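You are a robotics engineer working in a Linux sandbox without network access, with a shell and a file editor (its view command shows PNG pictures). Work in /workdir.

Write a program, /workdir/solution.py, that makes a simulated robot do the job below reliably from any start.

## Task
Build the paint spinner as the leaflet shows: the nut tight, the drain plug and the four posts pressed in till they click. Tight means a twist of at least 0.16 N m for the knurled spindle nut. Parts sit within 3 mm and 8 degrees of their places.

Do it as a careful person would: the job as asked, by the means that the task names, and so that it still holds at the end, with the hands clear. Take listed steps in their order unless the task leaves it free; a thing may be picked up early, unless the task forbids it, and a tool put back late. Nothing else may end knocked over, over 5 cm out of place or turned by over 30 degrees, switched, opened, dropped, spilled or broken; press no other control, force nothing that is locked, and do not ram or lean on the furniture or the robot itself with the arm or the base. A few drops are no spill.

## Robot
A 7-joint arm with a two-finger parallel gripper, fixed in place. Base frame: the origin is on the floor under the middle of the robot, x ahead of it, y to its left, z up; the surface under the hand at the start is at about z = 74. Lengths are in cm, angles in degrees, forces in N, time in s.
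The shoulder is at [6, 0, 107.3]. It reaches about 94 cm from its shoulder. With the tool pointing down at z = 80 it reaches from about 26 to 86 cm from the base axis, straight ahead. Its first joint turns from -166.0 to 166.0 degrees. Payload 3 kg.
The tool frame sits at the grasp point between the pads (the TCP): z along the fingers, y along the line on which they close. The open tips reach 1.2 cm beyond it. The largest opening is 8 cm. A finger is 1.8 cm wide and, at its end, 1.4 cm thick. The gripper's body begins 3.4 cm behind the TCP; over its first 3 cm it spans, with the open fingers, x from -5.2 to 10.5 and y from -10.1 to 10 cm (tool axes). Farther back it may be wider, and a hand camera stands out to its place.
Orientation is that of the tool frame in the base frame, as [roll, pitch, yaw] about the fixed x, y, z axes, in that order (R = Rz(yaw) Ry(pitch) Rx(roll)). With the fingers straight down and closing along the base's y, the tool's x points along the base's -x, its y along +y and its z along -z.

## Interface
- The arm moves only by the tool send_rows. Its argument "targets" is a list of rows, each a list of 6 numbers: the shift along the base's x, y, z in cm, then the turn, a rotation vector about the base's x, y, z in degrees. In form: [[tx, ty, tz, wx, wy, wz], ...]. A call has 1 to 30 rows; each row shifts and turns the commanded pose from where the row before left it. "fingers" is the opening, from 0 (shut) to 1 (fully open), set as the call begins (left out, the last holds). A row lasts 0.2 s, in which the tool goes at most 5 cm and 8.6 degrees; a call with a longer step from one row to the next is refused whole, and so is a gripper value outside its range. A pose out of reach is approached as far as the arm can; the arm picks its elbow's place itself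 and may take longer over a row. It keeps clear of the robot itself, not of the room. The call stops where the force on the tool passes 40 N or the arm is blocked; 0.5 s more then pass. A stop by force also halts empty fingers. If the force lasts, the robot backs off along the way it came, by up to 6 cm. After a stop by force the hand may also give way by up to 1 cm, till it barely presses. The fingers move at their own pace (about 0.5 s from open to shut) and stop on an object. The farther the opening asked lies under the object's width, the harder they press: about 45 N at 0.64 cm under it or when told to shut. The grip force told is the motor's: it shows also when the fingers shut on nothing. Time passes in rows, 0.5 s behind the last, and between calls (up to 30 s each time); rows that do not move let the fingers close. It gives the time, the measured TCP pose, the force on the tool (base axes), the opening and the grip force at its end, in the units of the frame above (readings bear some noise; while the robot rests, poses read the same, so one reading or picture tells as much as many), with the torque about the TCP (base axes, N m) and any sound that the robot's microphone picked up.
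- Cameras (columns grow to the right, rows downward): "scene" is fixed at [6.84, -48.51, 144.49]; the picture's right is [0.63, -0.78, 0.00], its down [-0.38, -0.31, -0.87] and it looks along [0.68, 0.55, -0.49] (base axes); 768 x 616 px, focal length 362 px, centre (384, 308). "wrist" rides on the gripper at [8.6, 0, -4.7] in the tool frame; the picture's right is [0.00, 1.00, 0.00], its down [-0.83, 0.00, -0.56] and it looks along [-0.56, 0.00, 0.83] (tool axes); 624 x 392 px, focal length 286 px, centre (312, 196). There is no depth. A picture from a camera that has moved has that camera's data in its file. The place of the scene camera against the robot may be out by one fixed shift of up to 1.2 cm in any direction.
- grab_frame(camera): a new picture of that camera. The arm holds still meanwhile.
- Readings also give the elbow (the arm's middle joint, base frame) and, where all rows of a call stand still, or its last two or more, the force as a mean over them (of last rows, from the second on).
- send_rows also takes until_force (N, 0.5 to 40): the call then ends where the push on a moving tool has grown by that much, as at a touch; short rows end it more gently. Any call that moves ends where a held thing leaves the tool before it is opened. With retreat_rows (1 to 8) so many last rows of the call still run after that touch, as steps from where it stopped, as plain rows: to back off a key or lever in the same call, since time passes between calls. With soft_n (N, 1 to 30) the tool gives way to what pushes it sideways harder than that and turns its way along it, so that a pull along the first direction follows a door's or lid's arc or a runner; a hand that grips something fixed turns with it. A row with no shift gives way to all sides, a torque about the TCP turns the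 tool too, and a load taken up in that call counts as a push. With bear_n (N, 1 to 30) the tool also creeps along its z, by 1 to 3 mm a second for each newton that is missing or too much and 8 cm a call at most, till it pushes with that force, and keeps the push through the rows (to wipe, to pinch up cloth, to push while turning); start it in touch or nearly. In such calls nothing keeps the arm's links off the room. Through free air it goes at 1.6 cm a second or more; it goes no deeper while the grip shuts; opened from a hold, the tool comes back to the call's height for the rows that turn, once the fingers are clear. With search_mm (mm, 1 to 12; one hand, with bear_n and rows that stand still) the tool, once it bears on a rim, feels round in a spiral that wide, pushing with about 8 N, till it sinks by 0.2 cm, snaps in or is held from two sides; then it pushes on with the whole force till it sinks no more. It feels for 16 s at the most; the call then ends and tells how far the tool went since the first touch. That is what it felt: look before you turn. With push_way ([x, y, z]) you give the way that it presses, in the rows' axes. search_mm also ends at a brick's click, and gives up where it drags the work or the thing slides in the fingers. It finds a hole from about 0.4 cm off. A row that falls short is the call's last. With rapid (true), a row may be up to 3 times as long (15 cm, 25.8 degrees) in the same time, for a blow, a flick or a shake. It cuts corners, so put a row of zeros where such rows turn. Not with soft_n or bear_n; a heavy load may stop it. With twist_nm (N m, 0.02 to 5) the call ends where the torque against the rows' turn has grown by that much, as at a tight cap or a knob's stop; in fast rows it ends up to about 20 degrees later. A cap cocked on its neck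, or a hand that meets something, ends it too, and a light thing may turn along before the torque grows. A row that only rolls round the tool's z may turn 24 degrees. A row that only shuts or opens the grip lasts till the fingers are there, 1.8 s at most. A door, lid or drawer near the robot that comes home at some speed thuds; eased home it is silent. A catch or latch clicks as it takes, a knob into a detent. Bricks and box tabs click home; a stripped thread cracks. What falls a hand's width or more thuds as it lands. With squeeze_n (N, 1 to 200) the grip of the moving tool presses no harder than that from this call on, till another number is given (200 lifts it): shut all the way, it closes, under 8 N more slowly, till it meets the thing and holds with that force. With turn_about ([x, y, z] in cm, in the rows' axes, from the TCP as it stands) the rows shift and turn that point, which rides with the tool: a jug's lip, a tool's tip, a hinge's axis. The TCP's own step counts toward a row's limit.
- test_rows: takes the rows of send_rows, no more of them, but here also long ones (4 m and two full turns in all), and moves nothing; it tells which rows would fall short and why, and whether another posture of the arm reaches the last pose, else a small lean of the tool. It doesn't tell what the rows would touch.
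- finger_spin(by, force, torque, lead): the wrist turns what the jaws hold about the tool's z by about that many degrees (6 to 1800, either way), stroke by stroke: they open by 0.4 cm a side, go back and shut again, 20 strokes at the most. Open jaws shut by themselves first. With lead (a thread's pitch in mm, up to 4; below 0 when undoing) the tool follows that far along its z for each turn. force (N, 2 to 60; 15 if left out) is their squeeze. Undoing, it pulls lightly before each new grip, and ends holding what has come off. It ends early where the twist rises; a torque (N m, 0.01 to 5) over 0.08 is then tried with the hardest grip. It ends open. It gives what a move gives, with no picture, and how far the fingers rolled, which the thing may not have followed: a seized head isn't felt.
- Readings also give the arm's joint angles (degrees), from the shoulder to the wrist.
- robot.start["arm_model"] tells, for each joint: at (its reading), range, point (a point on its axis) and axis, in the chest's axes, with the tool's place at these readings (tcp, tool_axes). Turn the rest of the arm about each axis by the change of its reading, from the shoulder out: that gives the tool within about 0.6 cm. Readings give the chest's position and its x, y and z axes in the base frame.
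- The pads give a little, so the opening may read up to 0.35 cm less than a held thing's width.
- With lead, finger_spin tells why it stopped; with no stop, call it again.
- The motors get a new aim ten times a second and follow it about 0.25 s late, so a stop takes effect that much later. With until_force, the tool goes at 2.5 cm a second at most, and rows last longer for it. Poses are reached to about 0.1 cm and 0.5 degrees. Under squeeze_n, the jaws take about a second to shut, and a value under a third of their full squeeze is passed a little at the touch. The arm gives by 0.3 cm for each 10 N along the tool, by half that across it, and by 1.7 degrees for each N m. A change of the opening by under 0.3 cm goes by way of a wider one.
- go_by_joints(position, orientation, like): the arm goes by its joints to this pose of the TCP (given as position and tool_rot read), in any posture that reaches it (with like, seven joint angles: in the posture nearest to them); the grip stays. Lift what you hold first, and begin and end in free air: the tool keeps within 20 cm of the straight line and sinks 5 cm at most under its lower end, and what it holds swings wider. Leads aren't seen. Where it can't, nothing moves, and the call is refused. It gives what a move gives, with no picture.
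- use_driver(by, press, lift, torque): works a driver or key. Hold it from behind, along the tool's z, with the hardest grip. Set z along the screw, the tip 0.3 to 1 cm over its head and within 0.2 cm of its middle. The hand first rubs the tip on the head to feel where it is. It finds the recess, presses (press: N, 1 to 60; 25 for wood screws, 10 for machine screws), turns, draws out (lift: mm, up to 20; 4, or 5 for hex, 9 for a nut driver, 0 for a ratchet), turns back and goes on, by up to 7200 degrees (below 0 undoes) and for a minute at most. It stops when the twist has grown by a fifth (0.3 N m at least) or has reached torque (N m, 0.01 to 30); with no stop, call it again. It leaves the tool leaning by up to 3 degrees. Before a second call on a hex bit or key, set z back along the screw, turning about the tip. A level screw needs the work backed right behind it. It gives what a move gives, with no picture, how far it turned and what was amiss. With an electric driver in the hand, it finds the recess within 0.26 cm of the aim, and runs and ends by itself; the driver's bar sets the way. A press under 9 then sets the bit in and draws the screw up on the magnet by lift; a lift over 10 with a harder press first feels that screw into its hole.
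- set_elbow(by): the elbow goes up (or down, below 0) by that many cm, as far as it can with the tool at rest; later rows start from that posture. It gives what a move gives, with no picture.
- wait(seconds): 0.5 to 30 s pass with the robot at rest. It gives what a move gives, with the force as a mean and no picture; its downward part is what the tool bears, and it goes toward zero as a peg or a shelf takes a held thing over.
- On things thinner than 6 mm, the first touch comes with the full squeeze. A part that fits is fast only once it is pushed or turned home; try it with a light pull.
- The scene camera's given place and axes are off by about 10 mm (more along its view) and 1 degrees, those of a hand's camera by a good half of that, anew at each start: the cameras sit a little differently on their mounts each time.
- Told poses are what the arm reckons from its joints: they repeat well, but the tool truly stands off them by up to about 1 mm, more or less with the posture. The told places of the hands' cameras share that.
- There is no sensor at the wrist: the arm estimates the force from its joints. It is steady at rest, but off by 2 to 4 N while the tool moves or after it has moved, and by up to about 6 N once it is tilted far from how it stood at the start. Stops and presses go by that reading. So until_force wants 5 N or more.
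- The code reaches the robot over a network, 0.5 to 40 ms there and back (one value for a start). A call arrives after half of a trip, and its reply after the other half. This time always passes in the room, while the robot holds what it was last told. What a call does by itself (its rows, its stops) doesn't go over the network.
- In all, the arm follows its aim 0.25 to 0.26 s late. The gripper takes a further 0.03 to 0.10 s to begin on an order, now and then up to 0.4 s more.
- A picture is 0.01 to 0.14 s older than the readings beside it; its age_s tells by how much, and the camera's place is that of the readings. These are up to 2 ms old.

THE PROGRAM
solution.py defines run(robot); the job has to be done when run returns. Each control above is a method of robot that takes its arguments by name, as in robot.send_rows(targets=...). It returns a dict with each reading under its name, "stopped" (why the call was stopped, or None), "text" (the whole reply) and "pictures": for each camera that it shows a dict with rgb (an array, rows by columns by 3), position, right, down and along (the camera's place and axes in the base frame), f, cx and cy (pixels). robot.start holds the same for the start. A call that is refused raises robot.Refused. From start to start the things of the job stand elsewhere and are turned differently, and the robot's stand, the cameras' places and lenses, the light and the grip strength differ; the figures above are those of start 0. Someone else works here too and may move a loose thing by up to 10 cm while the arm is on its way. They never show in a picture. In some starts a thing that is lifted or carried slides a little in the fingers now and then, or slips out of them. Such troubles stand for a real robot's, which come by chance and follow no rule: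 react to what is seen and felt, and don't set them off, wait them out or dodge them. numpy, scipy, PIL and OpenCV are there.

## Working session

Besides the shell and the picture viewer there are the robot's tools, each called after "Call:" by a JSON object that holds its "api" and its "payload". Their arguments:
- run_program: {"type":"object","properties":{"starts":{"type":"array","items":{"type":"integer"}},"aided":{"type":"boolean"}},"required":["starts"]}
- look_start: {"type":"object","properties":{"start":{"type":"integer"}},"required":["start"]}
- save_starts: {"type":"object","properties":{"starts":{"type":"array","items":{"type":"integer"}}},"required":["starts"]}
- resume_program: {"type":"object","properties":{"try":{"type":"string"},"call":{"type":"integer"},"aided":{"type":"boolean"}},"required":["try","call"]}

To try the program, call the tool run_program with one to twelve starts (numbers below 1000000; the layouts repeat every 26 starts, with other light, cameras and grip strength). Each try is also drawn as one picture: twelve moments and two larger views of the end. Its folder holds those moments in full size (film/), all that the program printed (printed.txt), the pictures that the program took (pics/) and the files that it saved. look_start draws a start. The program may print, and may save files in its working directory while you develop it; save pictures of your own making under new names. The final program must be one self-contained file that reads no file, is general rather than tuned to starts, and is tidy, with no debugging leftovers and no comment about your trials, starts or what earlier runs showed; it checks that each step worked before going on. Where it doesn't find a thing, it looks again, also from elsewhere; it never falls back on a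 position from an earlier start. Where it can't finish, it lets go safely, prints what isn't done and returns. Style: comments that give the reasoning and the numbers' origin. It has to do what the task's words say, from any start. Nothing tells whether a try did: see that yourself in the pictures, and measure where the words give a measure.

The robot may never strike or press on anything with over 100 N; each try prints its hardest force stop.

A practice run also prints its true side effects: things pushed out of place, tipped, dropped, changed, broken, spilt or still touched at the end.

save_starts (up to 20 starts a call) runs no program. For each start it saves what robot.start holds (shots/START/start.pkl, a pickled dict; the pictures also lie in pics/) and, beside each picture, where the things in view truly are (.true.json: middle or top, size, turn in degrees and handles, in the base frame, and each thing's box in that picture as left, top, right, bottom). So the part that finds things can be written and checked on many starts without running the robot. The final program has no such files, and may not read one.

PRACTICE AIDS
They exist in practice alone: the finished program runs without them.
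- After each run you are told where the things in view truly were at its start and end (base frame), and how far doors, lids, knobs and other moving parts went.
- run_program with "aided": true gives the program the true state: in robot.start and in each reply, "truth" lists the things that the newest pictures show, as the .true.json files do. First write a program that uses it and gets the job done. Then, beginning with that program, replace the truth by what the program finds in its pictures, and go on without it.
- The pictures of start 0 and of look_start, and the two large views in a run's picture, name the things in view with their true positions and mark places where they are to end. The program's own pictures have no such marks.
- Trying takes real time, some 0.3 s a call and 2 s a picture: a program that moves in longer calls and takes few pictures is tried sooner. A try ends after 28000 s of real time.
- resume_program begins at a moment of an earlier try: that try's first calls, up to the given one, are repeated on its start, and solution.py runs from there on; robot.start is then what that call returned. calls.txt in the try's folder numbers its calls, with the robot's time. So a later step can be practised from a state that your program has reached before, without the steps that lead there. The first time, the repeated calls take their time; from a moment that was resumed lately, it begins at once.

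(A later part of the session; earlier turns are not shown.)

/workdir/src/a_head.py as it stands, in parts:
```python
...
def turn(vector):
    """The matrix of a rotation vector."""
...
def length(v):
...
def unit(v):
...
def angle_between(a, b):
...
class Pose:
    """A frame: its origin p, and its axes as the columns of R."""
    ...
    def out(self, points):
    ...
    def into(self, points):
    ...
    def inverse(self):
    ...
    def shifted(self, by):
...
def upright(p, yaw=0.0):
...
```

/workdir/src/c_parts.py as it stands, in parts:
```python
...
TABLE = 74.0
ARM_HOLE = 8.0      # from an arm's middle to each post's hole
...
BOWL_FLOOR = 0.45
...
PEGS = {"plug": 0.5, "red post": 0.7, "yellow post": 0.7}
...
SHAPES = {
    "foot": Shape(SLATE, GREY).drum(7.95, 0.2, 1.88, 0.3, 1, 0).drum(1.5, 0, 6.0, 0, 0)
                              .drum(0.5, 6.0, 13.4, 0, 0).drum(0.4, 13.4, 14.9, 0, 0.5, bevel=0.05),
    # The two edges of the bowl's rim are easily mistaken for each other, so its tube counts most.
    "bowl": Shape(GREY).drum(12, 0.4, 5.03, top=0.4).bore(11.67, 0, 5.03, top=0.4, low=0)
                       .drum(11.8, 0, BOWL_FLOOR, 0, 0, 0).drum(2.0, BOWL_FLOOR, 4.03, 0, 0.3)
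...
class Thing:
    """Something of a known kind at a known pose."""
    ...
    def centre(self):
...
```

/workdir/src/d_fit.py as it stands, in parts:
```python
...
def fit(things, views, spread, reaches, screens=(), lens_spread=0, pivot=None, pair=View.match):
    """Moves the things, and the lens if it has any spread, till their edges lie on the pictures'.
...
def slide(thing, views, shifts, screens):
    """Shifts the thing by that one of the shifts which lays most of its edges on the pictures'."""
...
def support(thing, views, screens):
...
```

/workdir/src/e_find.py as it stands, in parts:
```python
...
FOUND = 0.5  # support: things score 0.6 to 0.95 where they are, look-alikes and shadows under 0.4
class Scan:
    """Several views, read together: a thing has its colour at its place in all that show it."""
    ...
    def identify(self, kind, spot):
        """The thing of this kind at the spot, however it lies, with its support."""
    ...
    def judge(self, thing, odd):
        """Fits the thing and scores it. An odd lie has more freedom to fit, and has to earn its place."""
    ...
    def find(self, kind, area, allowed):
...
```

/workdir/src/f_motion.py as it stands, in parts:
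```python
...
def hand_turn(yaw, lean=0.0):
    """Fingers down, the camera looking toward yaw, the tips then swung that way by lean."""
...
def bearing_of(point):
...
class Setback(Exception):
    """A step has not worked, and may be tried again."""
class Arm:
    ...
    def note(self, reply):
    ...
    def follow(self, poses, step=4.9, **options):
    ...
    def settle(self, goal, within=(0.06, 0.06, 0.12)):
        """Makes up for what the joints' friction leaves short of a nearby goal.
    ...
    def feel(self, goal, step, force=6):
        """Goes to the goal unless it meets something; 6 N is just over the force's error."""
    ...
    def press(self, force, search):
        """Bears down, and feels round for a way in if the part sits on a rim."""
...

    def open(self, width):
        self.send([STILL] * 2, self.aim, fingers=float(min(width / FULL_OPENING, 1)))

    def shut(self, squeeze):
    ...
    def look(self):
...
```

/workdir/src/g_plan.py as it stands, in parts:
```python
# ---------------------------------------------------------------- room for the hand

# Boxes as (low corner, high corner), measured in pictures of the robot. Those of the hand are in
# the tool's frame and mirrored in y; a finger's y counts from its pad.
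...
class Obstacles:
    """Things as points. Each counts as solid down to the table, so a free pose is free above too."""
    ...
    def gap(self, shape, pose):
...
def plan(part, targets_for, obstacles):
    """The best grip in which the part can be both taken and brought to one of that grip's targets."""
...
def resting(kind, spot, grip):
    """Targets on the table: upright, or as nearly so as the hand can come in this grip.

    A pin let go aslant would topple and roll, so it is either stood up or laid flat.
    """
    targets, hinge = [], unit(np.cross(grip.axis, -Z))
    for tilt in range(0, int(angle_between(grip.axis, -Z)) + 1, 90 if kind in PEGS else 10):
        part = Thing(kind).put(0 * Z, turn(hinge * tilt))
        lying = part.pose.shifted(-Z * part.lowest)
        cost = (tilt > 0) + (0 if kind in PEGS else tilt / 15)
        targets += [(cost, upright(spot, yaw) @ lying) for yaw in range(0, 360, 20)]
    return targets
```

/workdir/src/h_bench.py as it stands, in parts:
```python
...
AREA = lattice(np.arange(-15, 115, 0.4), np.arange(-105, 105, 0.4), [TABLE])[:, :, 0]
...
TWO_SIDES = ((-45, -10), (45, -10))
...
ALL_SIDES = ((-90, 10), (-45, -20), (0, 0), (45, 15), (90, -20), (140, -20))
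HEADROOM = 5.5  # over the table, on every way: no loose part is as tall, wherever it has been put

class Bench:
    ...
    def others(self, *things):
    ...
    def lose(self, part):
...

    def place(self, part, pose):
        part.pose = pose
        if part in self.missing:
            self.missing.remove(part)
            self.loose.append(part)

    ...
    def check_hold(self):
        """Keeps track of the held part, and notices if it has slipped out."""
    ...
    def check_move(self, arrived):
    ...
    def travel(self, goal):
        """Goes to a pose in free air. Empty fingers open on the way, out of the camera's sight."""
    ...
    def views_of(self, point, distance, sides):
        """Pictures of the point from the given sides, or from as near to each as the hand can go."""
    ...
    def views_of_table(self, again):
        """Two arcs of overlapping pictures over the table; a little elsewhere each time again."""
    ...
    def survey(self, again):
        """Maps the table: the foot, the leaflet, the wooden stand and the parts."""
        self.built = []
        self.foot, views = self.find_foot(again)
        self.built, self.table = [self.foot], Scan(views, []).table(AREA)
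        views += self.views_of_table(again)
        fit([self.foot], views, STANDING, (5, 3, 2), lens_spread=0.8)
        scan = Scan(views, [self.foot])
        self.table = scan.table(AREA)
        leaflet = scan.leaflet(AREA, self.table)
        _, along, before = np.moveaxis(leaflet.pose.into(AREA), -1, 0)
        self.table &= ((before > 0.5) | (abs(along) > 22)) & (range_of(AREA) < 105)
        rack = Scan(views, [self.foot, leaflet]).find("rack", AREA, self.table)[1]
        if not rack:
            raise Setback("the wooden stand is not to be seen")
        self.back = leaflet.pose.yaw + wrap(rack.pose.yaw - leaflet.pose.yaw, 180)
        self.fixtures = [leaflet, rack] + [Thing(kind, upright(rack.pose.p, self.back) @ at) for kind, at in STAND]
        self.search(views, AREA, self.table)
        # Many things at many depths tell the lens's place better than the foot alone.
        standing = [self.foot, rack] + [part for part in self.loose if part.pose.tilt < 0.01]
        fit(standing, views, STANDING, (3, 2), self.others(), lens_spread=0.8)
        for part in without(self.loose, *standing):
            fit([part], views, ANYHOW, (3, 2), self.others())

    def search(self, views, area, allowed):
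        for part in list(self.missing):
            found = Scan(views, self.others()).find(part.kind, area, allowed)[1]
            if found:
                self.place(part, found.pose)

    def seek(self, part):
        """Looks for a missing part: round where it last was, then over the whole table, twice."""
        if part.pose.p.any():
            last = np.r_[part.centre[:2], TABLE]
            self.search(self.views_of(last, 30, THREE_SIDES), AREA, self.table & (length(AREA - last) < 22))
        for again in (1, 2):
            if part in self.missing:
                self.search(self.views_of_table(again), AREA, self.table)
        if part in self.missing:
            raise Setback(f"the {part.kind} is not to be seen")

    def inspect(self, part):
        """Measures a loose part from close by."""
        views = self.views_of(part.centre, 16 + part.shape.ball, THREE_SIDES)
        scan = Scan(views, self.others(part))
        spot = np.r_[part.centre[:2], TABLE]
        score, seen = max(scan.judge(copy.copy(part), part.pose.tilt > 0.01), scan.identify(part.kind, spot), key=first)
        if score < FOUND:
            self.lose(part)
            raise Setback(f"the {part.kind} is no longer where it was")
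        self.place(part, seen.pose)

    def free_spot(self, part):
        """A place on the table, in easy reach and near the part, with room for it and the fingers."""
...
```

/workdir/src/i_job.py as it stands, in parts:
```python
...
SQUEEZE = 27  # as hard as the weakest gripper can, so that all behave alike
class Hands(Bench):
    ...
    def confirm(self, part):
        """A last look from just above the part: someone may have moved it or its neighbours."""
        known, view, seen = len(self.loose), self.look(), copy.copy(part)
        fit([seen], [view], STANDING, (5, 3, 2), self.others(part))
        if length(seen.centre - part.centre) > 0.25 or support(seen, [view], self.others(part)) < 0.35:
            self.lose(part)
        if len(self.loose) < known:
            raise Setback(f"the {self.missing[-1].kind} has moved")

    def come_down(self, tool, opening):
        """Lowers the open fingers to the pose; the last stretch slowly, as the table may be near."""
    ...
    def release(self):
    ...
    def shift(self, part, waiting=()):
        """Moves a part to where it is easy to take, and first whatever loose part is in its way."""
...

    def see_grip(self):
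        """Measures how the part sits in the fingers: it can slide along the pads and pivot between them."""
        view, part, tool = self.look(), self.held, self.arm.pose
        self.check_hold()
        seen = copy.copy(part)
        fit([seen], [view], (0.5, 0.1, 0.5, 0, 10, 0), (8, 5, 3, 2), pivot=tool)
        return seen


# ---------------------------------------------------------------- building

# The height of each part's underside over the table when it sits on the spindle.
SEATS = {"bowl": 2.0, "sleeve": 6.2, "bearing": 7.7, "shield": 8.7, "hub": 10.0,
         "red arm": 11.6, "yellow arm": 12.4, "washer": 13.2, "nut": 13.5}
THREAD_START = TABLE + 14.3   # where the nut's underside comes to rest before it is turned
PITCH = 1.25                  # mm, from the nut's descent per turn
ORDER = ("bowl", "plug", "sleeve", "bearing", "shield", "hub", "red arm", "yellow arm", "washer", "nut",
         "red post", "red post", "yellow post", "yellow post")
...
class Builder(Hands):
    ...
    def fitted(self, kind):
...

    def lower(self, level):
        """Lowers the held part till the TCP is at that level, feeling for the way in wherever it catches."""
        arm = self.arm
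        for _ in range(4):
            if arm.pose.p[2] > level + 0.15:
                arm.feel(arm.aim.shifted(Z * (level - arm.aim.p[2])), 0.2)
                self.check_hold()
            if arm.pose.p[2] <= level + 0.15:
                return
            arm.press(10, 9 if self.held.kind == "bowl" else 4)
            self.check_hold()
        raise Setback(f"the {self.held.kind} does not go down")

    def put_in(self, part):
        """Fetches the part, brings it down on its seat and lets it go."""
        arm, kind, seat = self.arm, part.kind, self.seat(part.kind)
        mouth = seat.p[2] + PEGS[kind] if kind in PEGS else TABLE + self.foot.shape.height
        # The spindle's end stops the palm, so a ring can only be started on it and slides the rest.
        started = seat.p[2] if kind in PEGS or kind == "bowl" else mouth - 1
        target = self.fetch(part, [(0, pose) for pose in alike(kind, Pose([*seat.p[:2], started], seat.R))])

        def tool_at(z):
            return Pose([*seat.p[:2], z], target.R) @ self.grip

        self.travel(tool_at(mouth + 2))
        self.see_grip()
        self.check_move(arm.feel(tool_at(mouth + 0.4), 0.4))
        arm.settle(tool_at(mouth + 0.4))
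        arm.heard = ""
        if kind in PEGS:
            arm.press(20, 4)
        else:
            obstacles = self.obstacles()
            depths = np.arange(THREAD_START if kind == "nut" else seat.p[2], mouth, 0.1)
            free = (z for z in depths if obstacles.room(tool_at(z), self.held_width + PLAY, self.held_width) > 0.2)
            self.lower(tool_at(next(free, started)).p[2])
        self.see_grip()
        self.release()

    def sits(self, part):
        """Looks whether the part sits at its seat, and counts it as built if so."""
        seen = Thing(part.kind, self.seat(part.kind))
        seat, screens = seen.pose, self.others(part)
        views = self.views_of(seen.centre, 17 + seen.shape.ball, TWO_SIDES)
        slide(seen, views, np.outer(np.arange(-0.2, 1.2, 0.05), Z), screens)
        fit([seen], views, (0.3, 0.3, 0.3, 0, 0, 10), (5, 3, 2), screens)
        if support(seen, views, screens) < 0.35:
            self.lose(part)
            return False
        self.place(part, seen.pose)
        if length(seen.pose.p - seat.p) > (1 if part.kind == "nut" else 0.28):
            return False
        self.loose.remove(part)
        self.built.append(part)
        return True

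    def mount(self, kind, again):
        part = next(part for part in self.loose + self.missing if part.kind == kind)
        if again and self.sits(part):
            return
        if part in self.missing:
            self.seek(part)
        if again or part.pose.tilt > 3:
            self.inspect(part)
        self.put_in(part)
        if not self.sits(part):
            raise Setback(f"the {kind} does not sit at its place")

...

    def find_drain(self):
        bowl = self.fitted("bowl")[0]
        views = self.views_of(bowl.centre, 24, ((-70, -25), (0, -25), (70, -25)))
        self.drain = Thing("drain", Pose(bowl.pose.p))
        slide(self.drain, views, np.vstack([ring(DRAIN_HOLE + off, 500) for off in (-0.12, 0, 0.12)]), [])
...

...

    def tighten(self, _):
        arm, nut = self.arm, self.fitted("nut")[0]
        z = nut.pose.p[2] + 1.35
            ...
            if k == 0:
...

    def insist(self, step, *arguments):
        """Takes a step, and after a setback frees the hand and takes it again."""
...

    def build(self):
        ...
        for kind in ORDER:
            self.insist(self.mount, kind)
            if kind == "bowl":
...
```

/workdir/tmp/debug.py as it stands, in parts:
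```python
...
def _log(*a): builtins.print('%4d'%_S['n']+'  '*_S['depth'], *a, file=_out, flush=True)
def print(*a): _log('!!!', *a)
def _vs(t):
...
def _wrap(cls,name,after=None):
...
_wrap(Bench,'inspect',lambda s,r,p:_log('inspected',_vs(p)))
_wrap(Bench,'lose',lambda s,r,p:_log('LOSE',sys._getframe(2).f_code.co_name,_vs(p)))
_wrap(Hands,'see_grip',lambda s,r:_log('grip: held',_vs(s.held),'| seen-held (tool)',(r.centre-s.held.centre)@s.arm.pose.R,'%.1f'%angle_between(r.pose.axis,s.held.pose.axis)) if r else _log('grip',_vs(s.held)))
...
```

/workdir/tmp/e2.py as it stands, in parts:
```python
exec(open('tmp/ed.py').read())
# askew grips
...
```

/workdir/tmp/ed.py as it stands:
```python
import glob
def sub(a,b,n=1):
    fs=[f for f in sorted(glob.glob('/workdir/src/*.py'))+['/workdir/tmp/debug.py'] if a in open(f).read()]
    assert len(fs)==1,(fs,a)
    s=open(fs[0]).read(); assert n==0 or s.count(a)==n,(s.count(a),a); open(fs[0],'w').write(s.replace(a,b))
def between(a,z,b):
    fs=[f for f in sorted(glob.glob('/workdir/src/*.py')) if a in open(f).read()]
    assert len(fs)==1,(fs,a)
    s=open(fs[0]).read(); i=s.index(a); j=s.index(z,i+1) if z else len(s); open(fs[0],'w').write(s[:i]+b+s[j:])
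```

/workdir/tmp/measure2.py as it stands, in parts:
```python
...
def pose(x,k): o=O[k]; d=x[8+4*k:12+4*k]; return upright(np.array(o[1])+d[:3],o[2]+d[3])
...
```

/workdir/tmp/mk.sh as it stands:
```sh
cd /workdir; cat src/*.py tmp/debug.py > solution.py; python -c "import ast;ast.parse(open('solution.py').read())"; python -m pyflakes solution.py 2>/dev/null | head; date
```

```bash
cd /workdir && cat > tmp/e3.py <<'EOF'
exec(open('tmp/ed.py').read())
sub('for tilt in range(0, int(angle_between(grip.axis, -Z)) + 1, 90 if kind in PEGS else 10):','for tilt in (0, 90) if kind in PEGS else range(0, int(angle_between(grip.axis, -Z)) + 1, 10):')
sub('''    def place(self, part, pose):
''','''    def ground(self, points):
        """The points, set down on what a fallen part would lie on there: table, rack, foot or bowl."""
        points = np.array(points, float)
        points[..., 2] = TABLE
        for thing in self.others():
            if thing.kind in LEDGES:
                level = np.where(Z > 0, thing.pose.p[2] + LEDGES[thing.kind], points)
                over = thing.shape.gap(thing.pose.into(level - Z * 0.1)) < 0
                points = np.where(over[..., None], np.maximum(level, points), points)
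        return points

    def place(self, part, pose):
''')
sub('''HEADROOM = 5.5 ''','''LEDGES = {"rack": SHAPES["rack"].height, "foot": 1.88, "bowl": BOWL_FLOOR}
HEADROOM = 5.5 ''')
sub('''    def search(self, views, area, allowed):
        for part in list(self.missing):
            found = Scan(views, self.others()).find(part.kind, area, allowed)[1]
''','''    def search(self, views, allowed):
        for part in list(self.missing):
            found = Scan(views, self.others()).find(part.kind, self.ground(AREA), allowed)[1]
''')
sub('self.search(views, AREA, self.table)','self.search(views, self.table)')
sub('THREE_SIDES), AREA, self.table &','THREE_SIDES), self.table &')
sub('self.search(self.views_of_table(again), AREA, self.table)','self.search(self.views_of_table(again), self.table)')
sub('''        spot = np.r_[part.centre[:2], TABLE]
        score, seen = max(scan.judge(copy.copy(part), part.pose.tilt > 0.01), scan.identify(part.kind, spot), key=first)
''','''        self.lose(part)
        score, seen = max(scan.judge(copy.copy(part), part.pose.tilt > 0.01),
                          scan.identify(part.kind, self.ground(part.centre)), key=first)
''')
sub('''        if score < FOUND:
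            self.lose(part)
''','''        if score < FOUND:
''')
between('    def see_grip(self):','\n\n# ------','''    def see_grip(self):
        """Measures how the part sits in the fingers, and tells whether that has changed.

        It can slide along the pads and pivot between them; the bowl also swings round on its rim.
        """
        view, part, tool = self.look(), self.held, self.arm.pose
        self.check_hold()
        seen = copy.copy(part)
        if part.kind == "bowl":
            fit([seen], [view], (0.3, 0.05, 0.3, 2, 5, 4), (20, 12, 8, 5, 3, 2), pivot=tool)
        else:
            fit([seen], [view], (0.5, 0.1, 0.5, 0, 10, 0), (8, 5, 3, 2), pivot=tool)
        if part.kind == "bowl":
            self.grip = Pose(part.pose.p + (seen.pose.p - part.pose.p) * [1, 1, 0], part.pose.R).inverse() @ tool
        return seen
''')
between('    def lower(self, level):','    def put_in','''    def lower(self, level):
        """Lowers the held part till the TCP is at that level, feeling for the way in wherever it catches."""
        arm = self.arm
        for aside in (0.4, -0.8, 1.2, -1.6, 0.8):
            if arm.pose.p[2] > level + 0.15:
                arm.feel(arm.aim.shifted(Z * (level - arm.aim.p[2])), 0.2)
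                self.check_hold()
            if arm.pose.p[2] <= level + 0.15:
                return
            if self.held.kind == "bowl":
                # Its long lever would tip a yielding hand, and it can only be off along the pads.
                lifted = arm.aim.shifted(Z * 0.8)
                self.check_move(arm.follow([lifted, lifted.shifted(unit(lifted.R[:, 0] * [1, 1, 0]) * aside)], 0.4))
            else:
                arm.press(10, 4)
        raise Setback(f"the {self.held.kind} does not go down")

    def click_in(self):
        """Presses the held pin home. It clicks at about 9 N; much more would only bend the arms."""
        for force in (14, 20, 28):
            self.arm.press(force, 4)
            if "snap" in self.arm.heard:
                return
        raise Setback(f"the {self.held.kind} does not click")

''')
sub('''        self.travel(tool_at(mouth + 2))
        self.see_grip()
        self.check_move(arm.feel(tool_at(mouth + 0.4), 0.4))
        arm.settle(tool_at(mouth + 0.4))
        arm.heard = ""
        if kind in PEGS:
            arm.press(20, 4)
''','''        waiting = max(mouth + 2, TABLE + 9)  # lower down, the bowl's rim would hide the plug
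        self.travel(tool_at(waiting))
        self.see_grip()
        arm.heard = ""
        self.check_move(arm.follow([tool_at(waiting), tool_at(mouth + 0.4)], 0.4, until_force=6))
        arm.settle(tool_at(mouth + 0.4))
        if kind in PEGS:
            self.click_in()
''')
sub('''        self.see_grip()
        self.release()

''','''        self.see_grip()
        self.release()
        part.pose = seat

''')
sub('''        seat, screens = seen.pose, self.others(part)
        views =''','''        seat, screens = seen.pose, self.others(part)
        self.lose(part)
        views =''')
sub('''        if support(seen, views, screens) < 0.35:
            self.lose(part)
            return False
''','''        if support(seen, views, screens) < 0.35:
            return False
''')
between('    def mount(self, kind, again):','    def find_drain','''    def mount(self, part, again):
        if again and length((part.centre - self.foot.pose.p)[:2]) < 13 and self.sits(part):
            return
        if part in self.missing:
            self.seek(part)
        if again or part.pose.tilt > 3:
            self.inspect(part)
        self.put_in(part)
        if not self.sits(part):
            raise Setback(f"the {part.kind} does not sit at its place")

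    def make_room(self, _):
        """Moves those parts away that the growing spinner would cover or put out of reach."""
        for part in list(self.missing):
            if part in self.missing:
                self.seek(part)
        bowl, red, yellow = (Thing(kind, upright(self.foot.pose.p + Z * SEATS[kind], self.back + yaw))
                             for kind, yaw in (("bowl", 0), ("red arm", 90), ("yellow arm", 0)))
        posts = [Thing("red post", Pose(arm.pose.out(X * x))) for arm in (red, yellow) for x in (-ARM_HOLE, ARM_HOLE)]
        now, soon, last = (Obstacles(self.fixtures + self.built + more, self.arm.lens)
                           for more in ([], [bowl], [bowl, red, yellow, *posts]))
        for part in [part for part in self.loose if part.kind != "bowl"]:
            targets_for = functools.partial(resting, part.kind, self.free_spot(part))
            harder = plan(part, targets_for, last if ORDER.index(part.kind) > ORDER.index("red arm") else soon).cost - 2
            if harder > 0 and harder > plan(part, targets_for, now).cost and part in self.loose:
                self.shift(part)

''')
between('    def tighten(self, _):','    def insist','''    def twist(self):
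        """Turns the nut on till the pads slide. Returns the twist: what the wrist loses as they open."""
        arm = self.arm
        arm.shut(NUT_SQUEEZE)
        arm.follow([Pose(arm.aim.p, turn(-Z * angle) @ arm.aim.R) for angle in range(2, 31, 2)], twist_nm=0.5)
        wound = arm.reply["torque"][2]
        arm.open(NUT_OPENING)
        print("NOTE twist", wound, arm.reply["torque"])
        return wound - arm.reply["torque"][2]

    def tighten(self, _):
        """Runs the nut down two turns at a time, as the hand drifts off the axis meanwhile."""
        arm, nut = self.arm, self.fitted("nut")[0]
        tool = Pose([*self.foot.pose.p[:2], nut.pose.p[2] + NUT_GRIP], hand_turn(bearing_of(nut.pose.p) + 45))
        self.travel(tool.shifted(Z * 4))
        for _ in range(6):
            self.come_down(tool, NUT_OPENING)
            arm.settle(tool)
            arm.spin(720, SQUEEZE, 0.2, PITCH)
            tool = Pose([*tool.p[:2], max(arm.pose.p[2], TABLE + SEATS["nut"] + NUT_GRIP)], tool.R)
            if "twist" in arm.stopped:
                self.come_down(tool, NUT_OPENING)
                arm.settle(tool)
                self.twist()
                self.twist()
                self.views_of(nut.centre, 18, TWO_SIDES)
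                return
        raise Setback("the nut does not get tight")

''')
sub('''ORDER = (''','''NUT_GRIP, NUT_OPENING = 1.35, 4.2  # the TCP over the nut's underside; the fingers' opening round it
NUT_SQUEEZE = 22              # the pads then slide at about 0.28 N m, which can't strip the thread
ORDER = (''')
sub('''    def open(self, width):''','''    def spin(self, angle, squeeze, torque, lead):
        self.note(self.robot.finger_spin(by=angle, force=squeeze, torque=torque, lead=lead))
        self.aim = self.pose

    def open(self, width):''')
sub('''            self.insist(self.mount, kind)''','''            self.insist(self.mount, next(part for part in self.loose + self.missing if part.kind == kind))''')
sub('''_wrap(Bench,'lose',lambda s,r,p:_log('LOSE',sys._getframe(2).f_code.co_name,_vs(p)))''','''_wrap(Bench,'lose',lambda s,r,p:sys._getframe(2).f_code.co_name in('sits','inspect') or _log('LOSE',sys._getframe(2).f_code.co_name,_vs(p)))''')
EOF
python tmp/e3.py; sh tmp/mk.sh
```

```text
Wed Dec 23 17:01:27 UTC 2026
```

Call:
{"api": "run_program", "payload": {"starts": [0,1,3,4,5,6,7,8], "aided": true}}

```text
start 0: the program ran to its end; ended at 947 s after 523 calls; force stops 0; side effects: none; picture: runs/020_start0/film.png
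truly, at the start (base frame, cm): splash bowl middle [69.7, 63.0, 76.5], turned -144.0 degrees; spacer sleeve middle [58.0, 23.6, 74.7], turned 122.0 degrees; ball bearing middle [55.4, 18.6, 74.5], turned 81.0 degrees; paint shield middle [73.5, -22.7, 74.6], turned -83.0 degrees; spinner hub middle [49.0, 9.8, 75.6], turned -113.0 degrees; wide washer middle [83.7, -2.4, 74.1], turned -55.0 degrees; red spinner arm middle [77.0, 9.7, 75.8], turned 1.0 degrees; yellow spinner arm middle [76.5, 4.6, 75.8], turned -2.0 degrees; drain plug middle [83.7, -9.0, 75.3], turned -135.0 degrees; red canvas post middle [65.0, -11.0, 76.0], turned -34.0 degrees; red canvas post middle [87.6, 33.9, 76.0], turned 36.0 degrees; yellow canvas post middle [88.5, 15.4, 75.6], turned 41.0 degrees; yellow canvas post middle [82.4, 14.0, 75.6], turned 73.0 degrees; knurled spindle nut middle [65.5, -1.1, 74.7], turned -122.0 degrees; cast spinner foot middle [74.0, 33.0, 81.4], turned -90.0 degrees
truly, at the end (base frame, cm): splash bowl middle [74.0, 33.0, 78.5], turned -92.0 degrees; spacer sleeve middle [74.0, 33.0, 80.9], turned 157.0 degrees; paint shield middle [74.0, 32.9, 83.3], turned -54.0 degrees; spinner hub middle [74.0, 32.9, 85.6], turned 179.0 degrees; wide washer middle [74.0, 32.9, 87.3], turned -16.0 degrees; red spinner arm middle [74.0, 32.9, 86.0], turned 88.0 degrees; yellow spinner arm middle [74.0, 32.9, 86.8], turned -1.0 degrees; red canvas post middle [74.2, 40.9, 87.7], turned -4.0 degrees; red canvas post middle [87.6, 33.9, 76.0], turned 36.0 degrees; yellow canvas post middle [58.2, 6.6, 75.6], turned -138.0 degrees; yellow canvas post middle [82.4, 14.0, 75.6], turned 73.0 degrees; knurled spindle nut middle [74.0, 33.0, 88.2], turned -112.0 degrees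; cast spinner foot middle [74.0, 33.0, 81.4], turned -90.0 degrees; leaflet middle [104.7, 24.5, 87.3], turned -91.0 degrees

start 1: the program ran to its end; ended at 449 s after 334 calls; force stops 0; side effects: none; picture: runs/020_start1/film.png
truly, at the start (base frame, cm): splash bowl middle [11.8, 80.3, 76.5], turned -48.0 degrees; spacer sleeve middle [70.0, 36.5, 74.7], turned 96.0 degrees; ball bearing middle [51.8, 51.0, 74.5], turned -146.0 degrees; paint shield middle [66.0, 15.2, 74.6], turned -123.0 degrees; spinner hub middle [47.8, 29.3, 75.6], turned 146.0 degrees; wide washer middle [66.3, 25.9, 74.1], turned -49.0 degrees; red spinner arm middle [58.4, 43.2, 75.8], turned 46.0 degrees; yellow spinner arm middle [65.6, 43.0, 75.8], turned 44.0 degrees; drain plug middle [35.7, 34.2, 75.3], turned 90.0 degrees; red canvas post middle [23.2, 65.7, 76.0], turned -134.0 degrees; red canvas post middle [57.1, 47.3, 74.7], turned -123.0 degrees; yellow canvas post middle [29.9, 63.9, 75.6], turned -99.0 degrees; yellow canvas post middle [85.6, 34.4, 75.6], turned 23.0 degrees; knurled spindle nut middle [56.0, 14.6, 74.7], turned 121.0 degrees
truly, at the end (base frame, cm): splash bowl middle [43.1, 61.4, 78.5], turned -45.0 degrees; ball bearing middle [51.8, 51.0, 74.5], turned -146.0 degrees; paint shield middle [66.0, 15.2, 74.6], turned -123.0 degrees; spinner hub middle [47.8, 29.3, 75.6], turned 146.0 degrees; wide washer middle [66.3, 25.9, 74.1], turned -49.0 degrees; red spinner arm middle [58.4, 43.2, 75.8], turned 46.0 degrees; yellow spinner arm middle [65.6, 43.0, 75.8], turned 44.0 degrees; red canvas post middle [23.2, 65.7, 76.0], turned -134.0 degrees; red canvas post middle [57.1, 47.3, 74.7], turned -123.0 degrees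; yellow canvas post middle [29.9, 63.9, 75.6], turned -99.0 degrees; yellow canvas post middle [85.6, 34.4, 75.6], turned 23.0 degrees; knurled spindle nut middle [56.0, 14.6, 74.7], turned 121.0 degrees; cast spinner foot middle [43.1, 61.5, 81.4], turned -45.0 degrees; leaflet middle [59.7, 81.3, 87.3], turned -47.0 degrees

start 3: the program ran to its end; ended at 916 s after 517 calls; force stops 0; side effects: none; picture: runs/020_start3/film.png
truly, at the start (base frame, cm): splash bowl middle [61.9, 51.6, 76.5], turned -82.0 degrees; spacer sleeve middle [39.0, -4.5, 74.7], turned 175.0 degrees; ball bearing middle [44.3, -20.6, 74.5], turned -81.0 degrees; paint shield middle [76.9, -31.5, 74.6], turned 166.0 degrees; spinner hub middle [44.8, -1.8, 75.6], turned 96.0 degrees; wide washer middle [79.3, -23.3, 74.1], turned -107.0 degrees; red spinner arm middle [71.2, -4.5, 75.8], turned 9.0 degrees; yellow spinner arm middle [74.1, -11.7, 75.8], turned 5.0 degrees; drain plug middle [85.8, -0.7, 75.3], turned -111.0 degrees; red canvas post middle [73.4, -22.2, 76.0], turned 102.0 degrees; red canvas post middle [82.3, 9.4, 76.0], turned 6.0 degrees; yellow canvas post middle [53.3, 30.1, 75.6], turned -81.0 degrees; yellow canvas post middle [93.3, -15.0, 75.6], turned -96.0 degrees; knurled spindle nut middle [63.4, -17.7, 74.7], turned -9.0 degrees
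truly, at the end (base frame, cm): splash bowl middle [69.0, 18.1, 78.5], turned -93.0 degrees; paint shield middle [69.0, 18.0, 83.3], turned 135.0 degrees; spinner hub middle [69.0, 18.0, 85.6], turned -89.0 degrees; wide washer middle [69.0, 18.0, 87.3], turned -88.0 degrees; red spinner arm middle [68.9, 18.1, 86.0], turned 91.0 degrees; yellow spinner arm middle [69.0, 18.0, 86.8], turned 0.0 degrees; drain plug middle [59.6, 18.6, 77.3], turned 109.0 degrees; red canvas post middle [68.8, 26.1, 87.7], turned 123.0 degrees; red canvas post middle [69.0, 10.1, 87.7], turned -123.0 degrees; yellow canvas post middle [77.0, 18.0, 88.1], turned -73.0 degrees; yellow canvas post middle [61.0, 18.0, 88.1], turned 64.0 degrees; knurled spindle nut middle [69.0, 18.0, 88.2], turned 10.0 degrees; cast spinner foot middle [69.0, 18.0, 81.4], turned -90.0 degrees; leaflet middle [101.0, 22.2, 87.3], turned -90.0 degrees

start 4: the program ran to its end; ended at 1158 s after 642 calls; force stops 1, the hardest at 40 N; side effects: none; picture: runs/020_start4/film.png
truly, at the start (base frame, cm): splash bowl middle [69.2, 46.0, 76.5], turned -10.0 degrees; spacer sleeve middle [49.0, 13.2, 74.7], turned -162.0 degrees; ball bearing middle [78.2, -25.7, 74.5], turned -106.0 degrees; paint shield middle [91.7, -12.5, 74.6], turned -85.0 degrees; spinner hub middle [52.4, -6.5, 75.6], turned 40.0 degrees; wide washer middle [60.7, -28.4, 74.1], turned -119.0 degrees; red spinner arm middle [70.5, -4.5, 75.8], turned 6.0 degrees; yellow spinner arm middle [71.0, -13.8, 75.2], turned 0.0 degrees; drain plug middle [80.1, -20.8, 75.3], turned -67.0 degrees; red canvas post middle [42.3, -12.2, 76.0], turned 173.0 degrees; red canvas post middle [82.5, 20.2, 76.0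], turned -73.0 degrees; yellow canvas post middle [65.7, 5.0, 75.6], turned -6.0 degrees; yellow canvas post middle [85.4, 7.8, 75.6], turned -177.0 degrees; knurled spindle nut middle [60.4, 4.4, 74.7], turned -99.0 degrees
truly, at the end (base frame, cm): splash bowl middle [69.0, 18.1, 78.5], turned -88.0 degrees; paint shield middle [69.0, 18.0, 83.3], turned 125.0 degrees; spinner hub middle [69.0, 18.1, 85.6], turned 0.0 degrees; wide washer middle [69.0, 18.0, 87.3], turned -99.0 degrees; red spinner arm middle [69.0, 18.1, 86.0], turned 90.0 degrees; yellow spinner arm middle [69.0, 18.1, 86.8], turned 0.0 degrees; drain plug middle [59.6, 17.8, 77.3], turned -96.0 degrees; red canvas post middle [69.0, 26.1, 87.7], turned -147.0 degrees; red canvas post middle [69.0, 10.1, 87.7], turned -23.0 degrees; yellow canvas post middle [61.0, 18.1, 88.1], turned -97.0 degrees; yellow canvas post middle [77.0, 18.1, 88.1], turned -177.0 degrees; knurled spindle nut middle [69.0, 18.0, 88.2], turned 178.0 degrees; cast spinner foot middle [69.0, 18.0, 81.4], turned -90.0 degrees; leaflet middle [99.9, 27.5, 87.3], turned -86.0 degrees

start 5: the program ran to its end; ended at 430 s after 308 calls; force stops 0; side effects: none; picture: runs/020_start5/film.png
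truly, at the start (base frame, cm): splash bowl middle [73.8, -0.6, 76.5], turned 130.0 degrees; spacer sleeve middle [31.3, -60.0, 74.7], turned 42.0 degrees; ball bearing middle [33.6, -47.5, 74.5], turned -47.0 degrees; paint shield middle [32.8, -78.1, 74.6], turned 26.0 degrees; spinner hub middle [53.2, -19.4, 75.6], turned 105.0 degrees; wide washer middle [28.6, -64.0, 74.7], turned -128.0 degrees; red spinner arm middle [45.5, -51.0, 75.8], turned -46.0 degrees; yellow spinner arm middle [39.8, -59.4, 75.1], turned -45.0 degrees; drain plug middle [69.3, -48.4, 75.3], turned -123.0 degrees; red canvas post middle [41.7, -28.6, 76.0], turned 107.0 degrees; red canvas post middle [76.4, -38.0, 76.0], turned -69.0 degrees; yellow canvas post middle [51.9, -63.3, 75.6], turned 79.0 degrees; yellow canvas post middle [47.7, -72.0, 75.6], turned -4.0 degrees; knurled spindle nut middle [64.4, -51.6, 74.7], turned 6.0 degrees; cast spinner foot middle [61.5, -36.1, 81.4], turned -135.0 degrees
truly, at the end (base frame, cm): splash bowl middle [61.4, -36.0, 78.5], turned -134.0 degrees; spacer sleeve middle [31.3, -60.0, 74.7], turned 42.0 degrees; ball bearing middle [33.6, -47.5, 74.5], turned -47.0 degrees; paint shield middle [32.8, -78.1, 74.6], turned 26.0 degrees; spinner hub middle [53.2, -19.4, 75.6], turned 105.0 degrees; wide washer middle [28.6, -64.0, 74.7], turned -128.0 degrees; red spinner arm middle [16.2, -52.3, 74.4], turned -80.0 degrees; yellow spinner arm middle [39.8, -59.4, 75.1], turned -45.0 degrees; drain plug middle [69.3, -48.4, 75.3], turned -123.0 degrees; red canvas post middle [41.7, -28.6, 76.0], turned 107.0 degrees; red canvas post middle [76.4, -38.0, 76.0], turned -69.0 degrees; yellow canvas post middle [51.9, -63.3, 75.6],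 turned 79.0 degrees; yellow canvas post middle [47.7, -72.0, 75.6], turned -4.0 degrees; knurled spindle nut middle [64.4, -51.6, 74.7], turned 6.0 degrees; leaflet middle [84.3, -56.0, 87.3], turned -133.0 degrees; cast spinner foot middle [61.5, -36.1, 81.4], turned -135.0 degrees

start 6: the program ran to its end; ended at 1406 s after 825 calls; force stops 0; side effects: none; picture: runs/020_start6/film.png
truly, at the start (base frame, cm): splash bowl middle [67.6, 61.6, 76.5], turned 49.0 degrees; spacer sleeve middle [56.6, -4.2, 74.7], turned -163.0 degrees; ball bearing middle [53.6, 9.3, 74.5], turned 26.0 degrees; paint shield middle [87.9, -18.3, 74.6], turned -91.0 degrees; spinner hub middle [64.4, -31.0, 75.6], turned 82.0 degrees; wide washer middle [58.0, -18.9, 74.1], turned -79.0 degrees; red spinner arm middle [69.3, -0.4, 75.8], turned -3.0 degrees; yellow spinner arm middle [70.4, -10.6, 74.4], turned 10.0 degrees; drain plug middle [83.8, 1.5, 75.3], turned -5.0 degrees; red canvas post middle [85.9, 5.3, 76.0], turned 25.0 degrees; red canvas post middle [82.8, 9.5, 76.0], turned 171.0 degrees; yellow canvas post middle [49.1, -4.0, 75.6], turned -56.0 degrees; yellow canvas post middle [80.7, 24.1, 75.6], turned -130.0 degrees; knurled spindle nut middle [44.3, -12.6, 74.7], turned 45.0 degrees
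truly, at the end (base frame, cm): splash bowl middle [68.8, 22.8, 78.5], turned -89.0 degrees; spacer sleeve middle [68.9, 22.8, 80.9], turned -135.0 degrees; paint shield middle [68.9, 22.8, 83.3], turned -54.0 degrees; spinner hub middle [68.9, 22.8, 85.6], turned 95.0 degrees; wide washer middle [68.9, 22.7, 87.3], turned -70.0 degrees; red spinner arm middle [68.9, 22.8, 86.0], turned -85.0 degrees; yellow spinner arm middle [68.9, 22.8, 86.8], turned -174.0 degrees; drain plug middle [59.4, 22.6, 77.3], turned -65.0 degrees; red canvas post middle [68.3, 30.8, 87.7], turned 56.0 degrees; red canvas post middle [69.5, 14.9, 87.7], turned 81.0 degrees; yellow canvas post middle [76.9, 23.7, 88.1], turned -34.0 degrees; yellow canvas post middle [61.0, 21.9, 88.1], turned 152.0 degrees; knurled spindle nut middle [68.9, 22.8, 88.2], turned 68.0 degrees; cast spinner foot middle [68.9, 22.8, 81.4], turned -90.0 degrees; leaflet middle [99.9, 14.7, 87.3], turned -86.0 degrees

start 7: the program ran to its end; ended at 1194 s after 681 calls; force stops 0; side effects: none; picture: runs/020_start7/film.png
truly, at the start (base frame, cm): splash bowl middle [62.0, 58.0, 76.5], turned 50.0 degrees; spacer sleeve middle [48.9, -5.6, 74.7], turned -33.0 degrees; ball bearing middle [50.3, 7.4, 74.5], turned 142.0 degrees; paint shield middle [57.1, -25.2, 74.6], turned 161.0 degrees; spinner hub middle [61.6, 15.9, 75.6], turned 113.0 degrees; wide washer middle [69.6, -13.7, 75.0], turned -69.0 degrees; red spinner arm middle [70.1, 5.3, 75.8], turned 1.0 degrees; yellow spinner arm middle [69.5, -0.8, 75.8], turned 0.0 degrees; drain plug middle [52.0, 21.8, 75.3], turned -11.0 degrees; red canvas post middle [76.9, -12.5, 76.0], turned 14.0 degrees; red canvas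 post middle [91.4, -6.2, 76.0], turned 150.0 degrees; yellow canvas post middle [47.2, 27.2, 75.6], turned -52.0 degrees; yellow canvas post middle [82.0, 15.9, 75.6], turned -122.0 degrees; knurled spindle nut middle [68.2, -7.7, 74.7], turned 151.0 degrees
truly, at the end (base frame, cm): splash bowl middle [68.9, 27.8, 78.5], turned -92.0 degrees; paint shield middle [68.9, 27.9, 83.3], turned 180.0 degrees; spinner hub middle [69.0, 27.9, 85.6], turned -90.0 degrees; wide washer middle [69.0, 27.9, 87.3], turned -176.0 degrees; red spinner arm middle [69.0, 28.0, 86.0], turned -89.0 degrees; yellow spinner arm middle [69.0, 28.0, 86.8], turned 0.0 degrees; drain plug middle [59.5, 28.1, 77.3], turned 158.0 degrees; red canvas post middle [68.9, 36.0, 87.7], turned 44.0 degrees; red canvas post middle [69.1, 20.0, 87.7], turned 151.0 degrees; yellow canvas post middle [61.0, 28.0, 88.1], turned -22.0 degrees; yellow canvas post middle [77.0, 28.0, 88.1], turned 127.0 degrees; knurled spindle nut middle [68.9, 27.9, 88.2], turned 171.0 degrees; cast spinner foot middle [68.9, 27.9, 81.4], turned -90.0 degrees; leaflet middle [97.5, 19.4, 87.3], turned -86.0 degrees

start 8: the program ran to its end; ended at 978 s after 550 calls; force stops 0; side effects: none; picture: runs/020_start8/film.png
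truly, at the start (base frame, cm): splash bowl middle [60.5, 63.2, 76.5], turned -93.0 degrees; spacer sleeve middle [44.2, 7.4, 74.7], turned -144.0 degrees; ball bearing middle [59.8, 1.0, 74.5], turned 40.0 degrees; paint shield middle [92.4, 12.7, 74.6], turned 164.0 degrees; spinner hub middle [58.4, -15.9, 75.6], turned -22.0 degrees; wide washer middle [78.8, -0.3, 74.1], turned -75.0 degrees; red spinner arm middle [68.0, 14.6, 75.8], turned 5.0 degrees; yellow spinner arm middle [67.2, 9.0, 75.8], turned 1.0 degrees; drain plug middle [80.4, 14.9, 75.3], turned 94.0 degrees; red canvas post middle [58.3, 33.1, 76.0], turned -59.0 degrees; red canvas post middle [52.1, 39.5, 76.0], turned -168.0 degrees; yellow canvas post middle [45.3, 14.3, 75.6], turned -155.0 degrees; yellow canvas post middle [46.8, 38.5, 75.6], turned 150.0 degrees; knurled spindle nut middle [71.6, 1.9, 74.7], turned 37.0 degrees; cast spinner foot middle [69.0, 38.0, 81.4], turned -90.0 degrees
truly, at the end (base frame, cm): splash bowl middle [69.0, 38.0, 78.5], turned -90.0 degrees; paint shield middle [69.1, 38.0, 83.3], turned -66.0 degrees; spinner hub middle [69.0, 38.0, 85.6], turned -90.0 degrees; wide washer middle [69.0, 38.0, 87.3], turned -46.0 degrees; red spinner arm middle [69.1, 38.0, 86.0], turned 90.0 degrees; yellow spinner arm middle [69.0, 38.0, 86.8], turned -1.0 degrees; drain plug middle [59.6, 38.0, 77.3], turned 94.0 degrees; red canvas post middle [69.0, 30.0, 87.7], turned 30.0 degrees; red canvas post middle [69.1, 46.0, 87.7], turned -129.0 degrees; yellow canvas post middle [77.0, 37.8, 88.1], turned 73.0 degrees; yellow canvas post middle [61.0, 38.2, 88.1], turned -151.0 degrees; knurled spindle nut middle [69.0, 38.0, 88.2], turned 68.0 degrees; cast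 spinner foot middle [69.0, 38.0, 81.4], turned -90.0 degrees; leaflet middle [91.9, 44.4, 87.3], turned -94.0 degrees
```

```bash
cd /workdir; python tmp/an.py '020_start*' 26
```

```text
== 020_start0
 69 shift yellow post
 80 set_down
 102 confirm support 0.09 bowl true [61.9, 64.5, 76.5] err [ 7.83 -1.48 0.02] tilt 0/0
 102 LOSE confirm bowl true [61.9, 64.5, 76.5] err [ 7.84 -1.51 0.02] tilt 0/0
 102 !!! Setback: the bowl has moved.
 102 seek bowl
 350 grip: held washer true [74.2, 33.1, 90.9] err [-0.1 -0.16 0.18] tilt 0/0 | [ 0.07 -0.01 0.02] 0.9
 404 !!! NOTE twist 0.24 [0.17, 0.19, 0.07]
 407 !!! NOTE twist 0.23 [0.0, 0.28, 0.01]
 438 seek red post
 450 shift red post
 450 !!! Setback: the fingers can't get at the red post.
 459 !!! Setback: the red post is no longer where it was.
 459 seek red post
 479 !!! Setback: the red post is no longer where it was.
 479 seek red post
 499 inspected red post true [87.6, 33.9, 76.0] err [ 0.91 1.1 -0.2 ] tilt 35/0
 499 shift red post
 499 !!! Setback: the fingers can't get at the red post.
 505 inspected red post true [87.6, 33.9, 76.0] err [ 0.93 1.29 -0.36] tilt 121/0
 505 shift red post
 505 !!! Setback: the fingers can't get at the red post.
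 511 inspected red post true [87.6, 33.9, 76.0] err [ 0.92 1.22 -0.33] tilt 120/0
 511 shift red post
 511 !!! Setback: the fingers can't get at the red post.
 523 !!! Not done: ('red post', 'yellow post', 'yellow post')
 523 END clock 946.8 cpu 58 pictures 124
== 020_start1
 89 grip: held bowl true [43.6, 61.7, 93.0] err [-0.47 -0.3 0.37] tilt 0/1 | [-0.55 -0.18 0.54] 2.2
 186 confirm support 0.00 bearing true [51.8, 51.0, 74.5] err [ 0.22 -0.1 0. ] tilt 0/0
 186 !!! Setback: the bearing has moved.
 186 seek bearing
 207 confirm support 0.00 bearing true [51.8, 51.0, 74.5] err [ 0.06 -0.09 0. ] tilt 0/0
 207 !!! Setback: the bearing has moved.
 207 seek bearing
 228 confirm support 0.00 bearing true [51.8, 51.0, 74.5] err [ 0.16 -0.01 0. ] tilt 0/0
 228 !!! Setback: the bearing has moved.
 228 seek bearing
 249 confirm support 0.00 bearing true [51.8, 51.0, 74.5] err [0.19 0.1 0. ] tilt 0/0
 249 !!! Setback: the bearing has moved.
 249 seek bearing
 270 confirm support 0.00 bearing true [51.8, 51.0, 74.5] err [ 0.14 -0.11 0. ] tilt 0/0
 270 !!! Setback: the bearing has moved.
 270 seek bearing
 292 confirm support 0.00 bearing true [51.8, 51.0, 74.5] err [ 0.23 -0.02 0. ] tilt 0/0
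 292 !!! Setback: the bearing has moved.
 292 seek bearing
 313 !!! Setback: the bearing has moved.
 313 seek bearing
 334 !!! Setback: the bearing has moved.
 334 !!! Not done: ('bearing', 'shield', 'hub', 'red arm', 'yellow arm', 'washer', 'nut', 'red post', 'red post', 'yellow post', 'yellow post')
 334 END clock 448.7 cpu 50 pictures 94
== 020_start3
 71 yellow post true [93.3, -15.0, 75.6] err [-0.22 0.02 0.05] tilt 0/0
 241 sits support 0.85 hub true [69.0, 18.0, 85.6] err [-0.06 0.04 -0.23] tilt 0/0 yaw 1
 243 confirm support 0.88 red arm true [71.2, -4.5, 75.8] err [-0.21 0.07 0.01] tilt 0/0 yaw -0
 367 !!! NOTE twist -0.17 [-0.28, -0.08, -0.2]
 370 !!! NOTE twist -0.22 [-0.1, -0.2, -0.35]
 379 confirm support 0.91 red post true [73.4, -22.2, 76.0] err [-0.24 0.09 0.05] tilt 0/0
 428 !!! Setback: the red post does not sit at its place.
 441 shift red post
 441 !!! Setback: the fingers can't get at the red post.
 454 shift red post
 454 !!! Setback: the fingers can't get at the red post.
 463 confirm support 0.92 yellow post true [53.3, 30.1, 75.6] err [-0.22 0.03 0.05] tilt 0/0
 486 pick yellow post cost 3.7 lean 40/40 play 1.8 at [ 93.08 -14.98 76.6 ]
 517 !!! The paint spinner is built.
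 517 END clock 915.9 cpu 37 pictures 115
== 020_start4
 71 shift red post
 82 set_down
 100 shift yellow post
 111 set_down
 142 ~ [61.58, 55.11, 86.85] F [0.7, -0.7, -0.5] w 0.0 the held thing left the tool
 142 LOSE check_hold bowl true [69.2, 46.0, 76.5] err [0.03 0.06 9.29] tilt 0/0
 142 !!! Setback: the bowl slipped out of the fingers.
 142 seek bowl
 222 confirm support 0.92 plug true [80.1, -20.8, 75.3] err [-0.22 -0.07 0.05] tilt 0/0
 239 grip: held plug true [59.7, 17.9, 84.4] err [-0.1 -0.11 -7.15] tilt 0/2 | [-0.09 0. -0.05] 1.6
 261 ~ [69.01, 18.0, 85.47] F [-0.2, 0.1, 0.0] w 2.0 the force on the tool passed its limit at 40 N (the readings are from after the stop)
 284 grip: held bearing true [69.1, 18.0, 91.3] err [-0.09 -0.04 0.2 ] tilt 0/1 | [ 0.24 0.01 -0.04] 3.6
 384 shift yellow arm
 384 pick yellow arm cost 5.0 lean 0/38 play 1.8 at [ 70.97 -13.8 75.35]
 392 set_down
 516 !!! NOTE twist 0.2 [0.05, -0.15, 0.07]
 519 !!! NOTE twist 0.25 [0.21, -0.17, 0.05]
 606 seek yellow post
 642 !!! The paint spinner is built.
 642 END clock 1157.7 cpu 63 pictures 128
== 020_start5
 75 shift red arm
 87 set_down
 167 seek plug
 178 confirm support 0.00 plug true [69.3, -48.4, 75.3] err [0.04 0.07 0.05] tilt 0/0
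 178 !!! Setback: the plug has moved.
 178 seek plug
 194 confirm support 0.00 plug true [69.3, -48.4, 75.3] err [0.06 0.07 0.05] tilt 0/0
 194 !!! Setback: the plug has moved.
 194 seek plug
 211 confirm support 0.00 plug true [69.3, -48.4, 75.3] err [0.07 0.07 0.05] tilt 0/0
 211 !!! Setback: the plug has moved.
 211 seek plug
 231 confirm support 0.00 plug true [69.3, -48.4, 75.3] err [0.06 0.07 0.05] tilt 0/0
 231 !!! Setback: the plug has moved.
 231 seek plug
 251 confirm support 0.00 plug true [69.3, -48.4, 75.3] err [0.05 0.06 0.05] tilt 0/0
 251 !!! Setback: the plug has moved.
 251 seek plug
 270 confirm support 0.00 plug true [69.3, -48.4, 75.3] err [0.07 0.07 0.05] tilt 0/0
 270 !!! Setback: the plug has moved.
 270 seek plug
 289 confirm support 0.00 plug true [69.3, -48.4, 75.3] err [0.05 0.07 0.05] tilt 0/0
 289 !!! Setback: the plug has moved.
 289 seek plug
 308 confirm support 0.00 plug true [69.3, -48.4, 75.3] err [0.03 0.06 0.05] tilt 0/0
 308 !!! Not done: ('plug', 'sleeve', 'bearing', 'shield', 'hub', 'red arm', 'yellow arm', 'washer', 'nut', 'red post', 'red post', 'yellow post', 'yellow post')
 308 END clock 430.4 cpu 53 pictures 93
== 020_start6
 68 shift yellow post
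 72 confirm support 0.74 yellow post true [80.7, 24.1, 75.6] err [-0.09 0.22 0.05] tilt 0/0
 79 set_down
 115 grip: held bowl true [69.5, 22.9, 92.8] err [-0.55 0.15 0.57] tilt 0/2 | [-0.45 -0.11 0.63] 1.7
 128 !!! Setback: the bowl does not go down.
 128 set_down
 200 !!! Setback: the hand did not get through (it fell short).
 216 !!! Setback: the hand did not get through (it fell short).
 220 !!! Setback: the hand did not get through (it fell short).
 290 grip: held sleeve true [68.9, 23.0, 91.5] err [0.13 0.07 0.18] tilt 0/2 | [ 0.01 -0.02 0.14] 2.0
 409 !!! Setback: the red arm does not sit at its place.
 422 inspected red arm true [68.8, 22.8, 86.0] err [-0.02 0.12 -0.09] tilt 10/0 yaw 0
 422 shift red arm
 422 !!! Setback: the fingers can't get at the red arm.
 430 confirm support 0.87 yellow arm true [70.4, -10.6, 74.4] err [0.26 0.09 0.03] tilt 0/0 yaw 0
 451 !!! Setback: the yellow arm does not sit at its place.
 490 !!! Setback: the yellow arm does not sit at its place.
 503 shift yellow arm
 503 !!! Setback: the fingers can't get at the yellow arm.
 543 !!! Setback: the yellow arm does not sit at its place.
 556 shift yellow arm
 556 !!! Setback: the fingers can't get at the yellow arm.
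 604 !!! Setback: the yellow arm does not sit at its place.
 640 sits support 0.81 washer true [68.9, 22.8, 87.3] err [ 0. 0.08 -0.22] tilt 0/0
 640 !!! Setback: the washer does not sit at its place.
 825 END clock 1406.2 cpu 60 pictures 178
== 020_start7
 66 washer true [69.6, -13.7, 75.0] err [ 0.03 -0.15 0.02] tilt 42/46
 195 !!! Setback: the fingers missed the bearing.
 195 seek bearing
 310 grip: held red arm true [69.0, 27.9, 91.0] err [-0.03 0.07 0.32] tilt 0/0 yaw -0 | [ 0.04 -0.04 0.2 ] 1.8
 321 !!! Setback: the red arm does not go down.
 321 set_down
 407 shift washer
 407 pick washer cost 5.6 lean 10/35 play 1.8 at [ 69.87 -13.26 75.49]
 411 confirm support 0.43 washer true [69.6, -13.7, 75.0] err [ 0.01 -0.11 -0.01] tilt 44/46
 417 set_down
 452 ~ [73.14, -9.01, 86.34] F [1.7, 1.4, -1.1] w 0.0 thud the held thing left the tool
 452 LOSE check_hold washer true [69.1, -23.4, 74.1] err [ 4.04 14.39 11.15] tilt 0/0
 452 !!! Setback: the washer slipped out of the fingers.
 452 seek washer
 468 inspected washer true [73.1, -10.3, 74.1] err [-0.07 -0.03 0. ] tilt 0/180
 471 confirm support 0.96 washer true [73.1, -10.3, 74.1] err [-0.06 -0.02 0. ] tilt 0/180
 474 !!! Setback: the hand did not get through (it fell short).
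 484 inspected washer true [73.1, -10.3, 74.1] err [-0.05 -0.02 0. ] tilt 0/180
 486 !!! Setback: the hand did not get through (it fell short).
 495 inspected washer true [73.1, -10.3, 74.1] err [-0.07 -0.01 0. ] tilt 0/180
 498 confirm support 0.96 washer true [73.1, -10.3, 74.1] err [-0.04 0. 0. ] tilt 0/180
 514 grip: held washer true [69.1, 27.9, 90.9] err [-0.07 0.03 0.08] tilt 0/180 | [ 0.09 -0.03 -0.01] 0.8
 517 grip: held washer true [69.1, 27.9, 87.5] err [-0.1 -0.01 0.06] tilt 0/171 | [-0.4 -0.02 0.24] 2.7
 524 sits support 0.92 washer true [68.9, 27.9, 87.3] err [ 0.03 -0.01 -0.05] tilt 0/180
 568 !!! NOTE twist 0.38 [0.03, 0.13, 0.12]
 681 END clock 1193.5 cpu 45 pictures 137
== 020_start8
 69 shift red post
 78 set_down
 404 !!! NOTE twist 0.28 [-0.18, -0.04, 0.02]
 407 !!! NOTE twist 0.34 [-0.09, -0.06, 0.04]
 511 sits support 0.62 yellow post true [61.0, 38.2, 88.1] err [-0.08 -0.07 0.28] tilt 0/0
 511 !!! Setback: the yellow post does not sit at its place.
 516 sits support 0.61 yellow post true [61.0, 38.2, 88.1] err [-0.08 -0.08 0.3 ] tilt 0/0
 524 inspected yellow post true [61.0, 38.2, 88.1] err [-0.08 0.01 0.3 ] tilt 0/0
 527 confirm support 0.45 yellow post true [61.0, 38.2, 88.1] err [-0.09 0.09 0.3 ] tilt 0/0
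 538 ~ [60.87, 38.17, 91.3] F [-0.6, -0.8, 0.7] w 1.41 pop
 540 grip: held yellow post true [61.0, 38.0, 90.6] err [-0.12 -0. 0.2 ] tilt 0/0 | [ 0.5 -0.01 -0.25] 1.2
 543 grip: held yellow post true [61.0, 38.2, 87.7] err [-0.16 -0.02 0.17] tilt 1/3 | [-0.59 0.08 0.46] 1.1
 550 !!! The paint spinner is built.
 550 END clock 978.2 cpu 36 pictures 115
```

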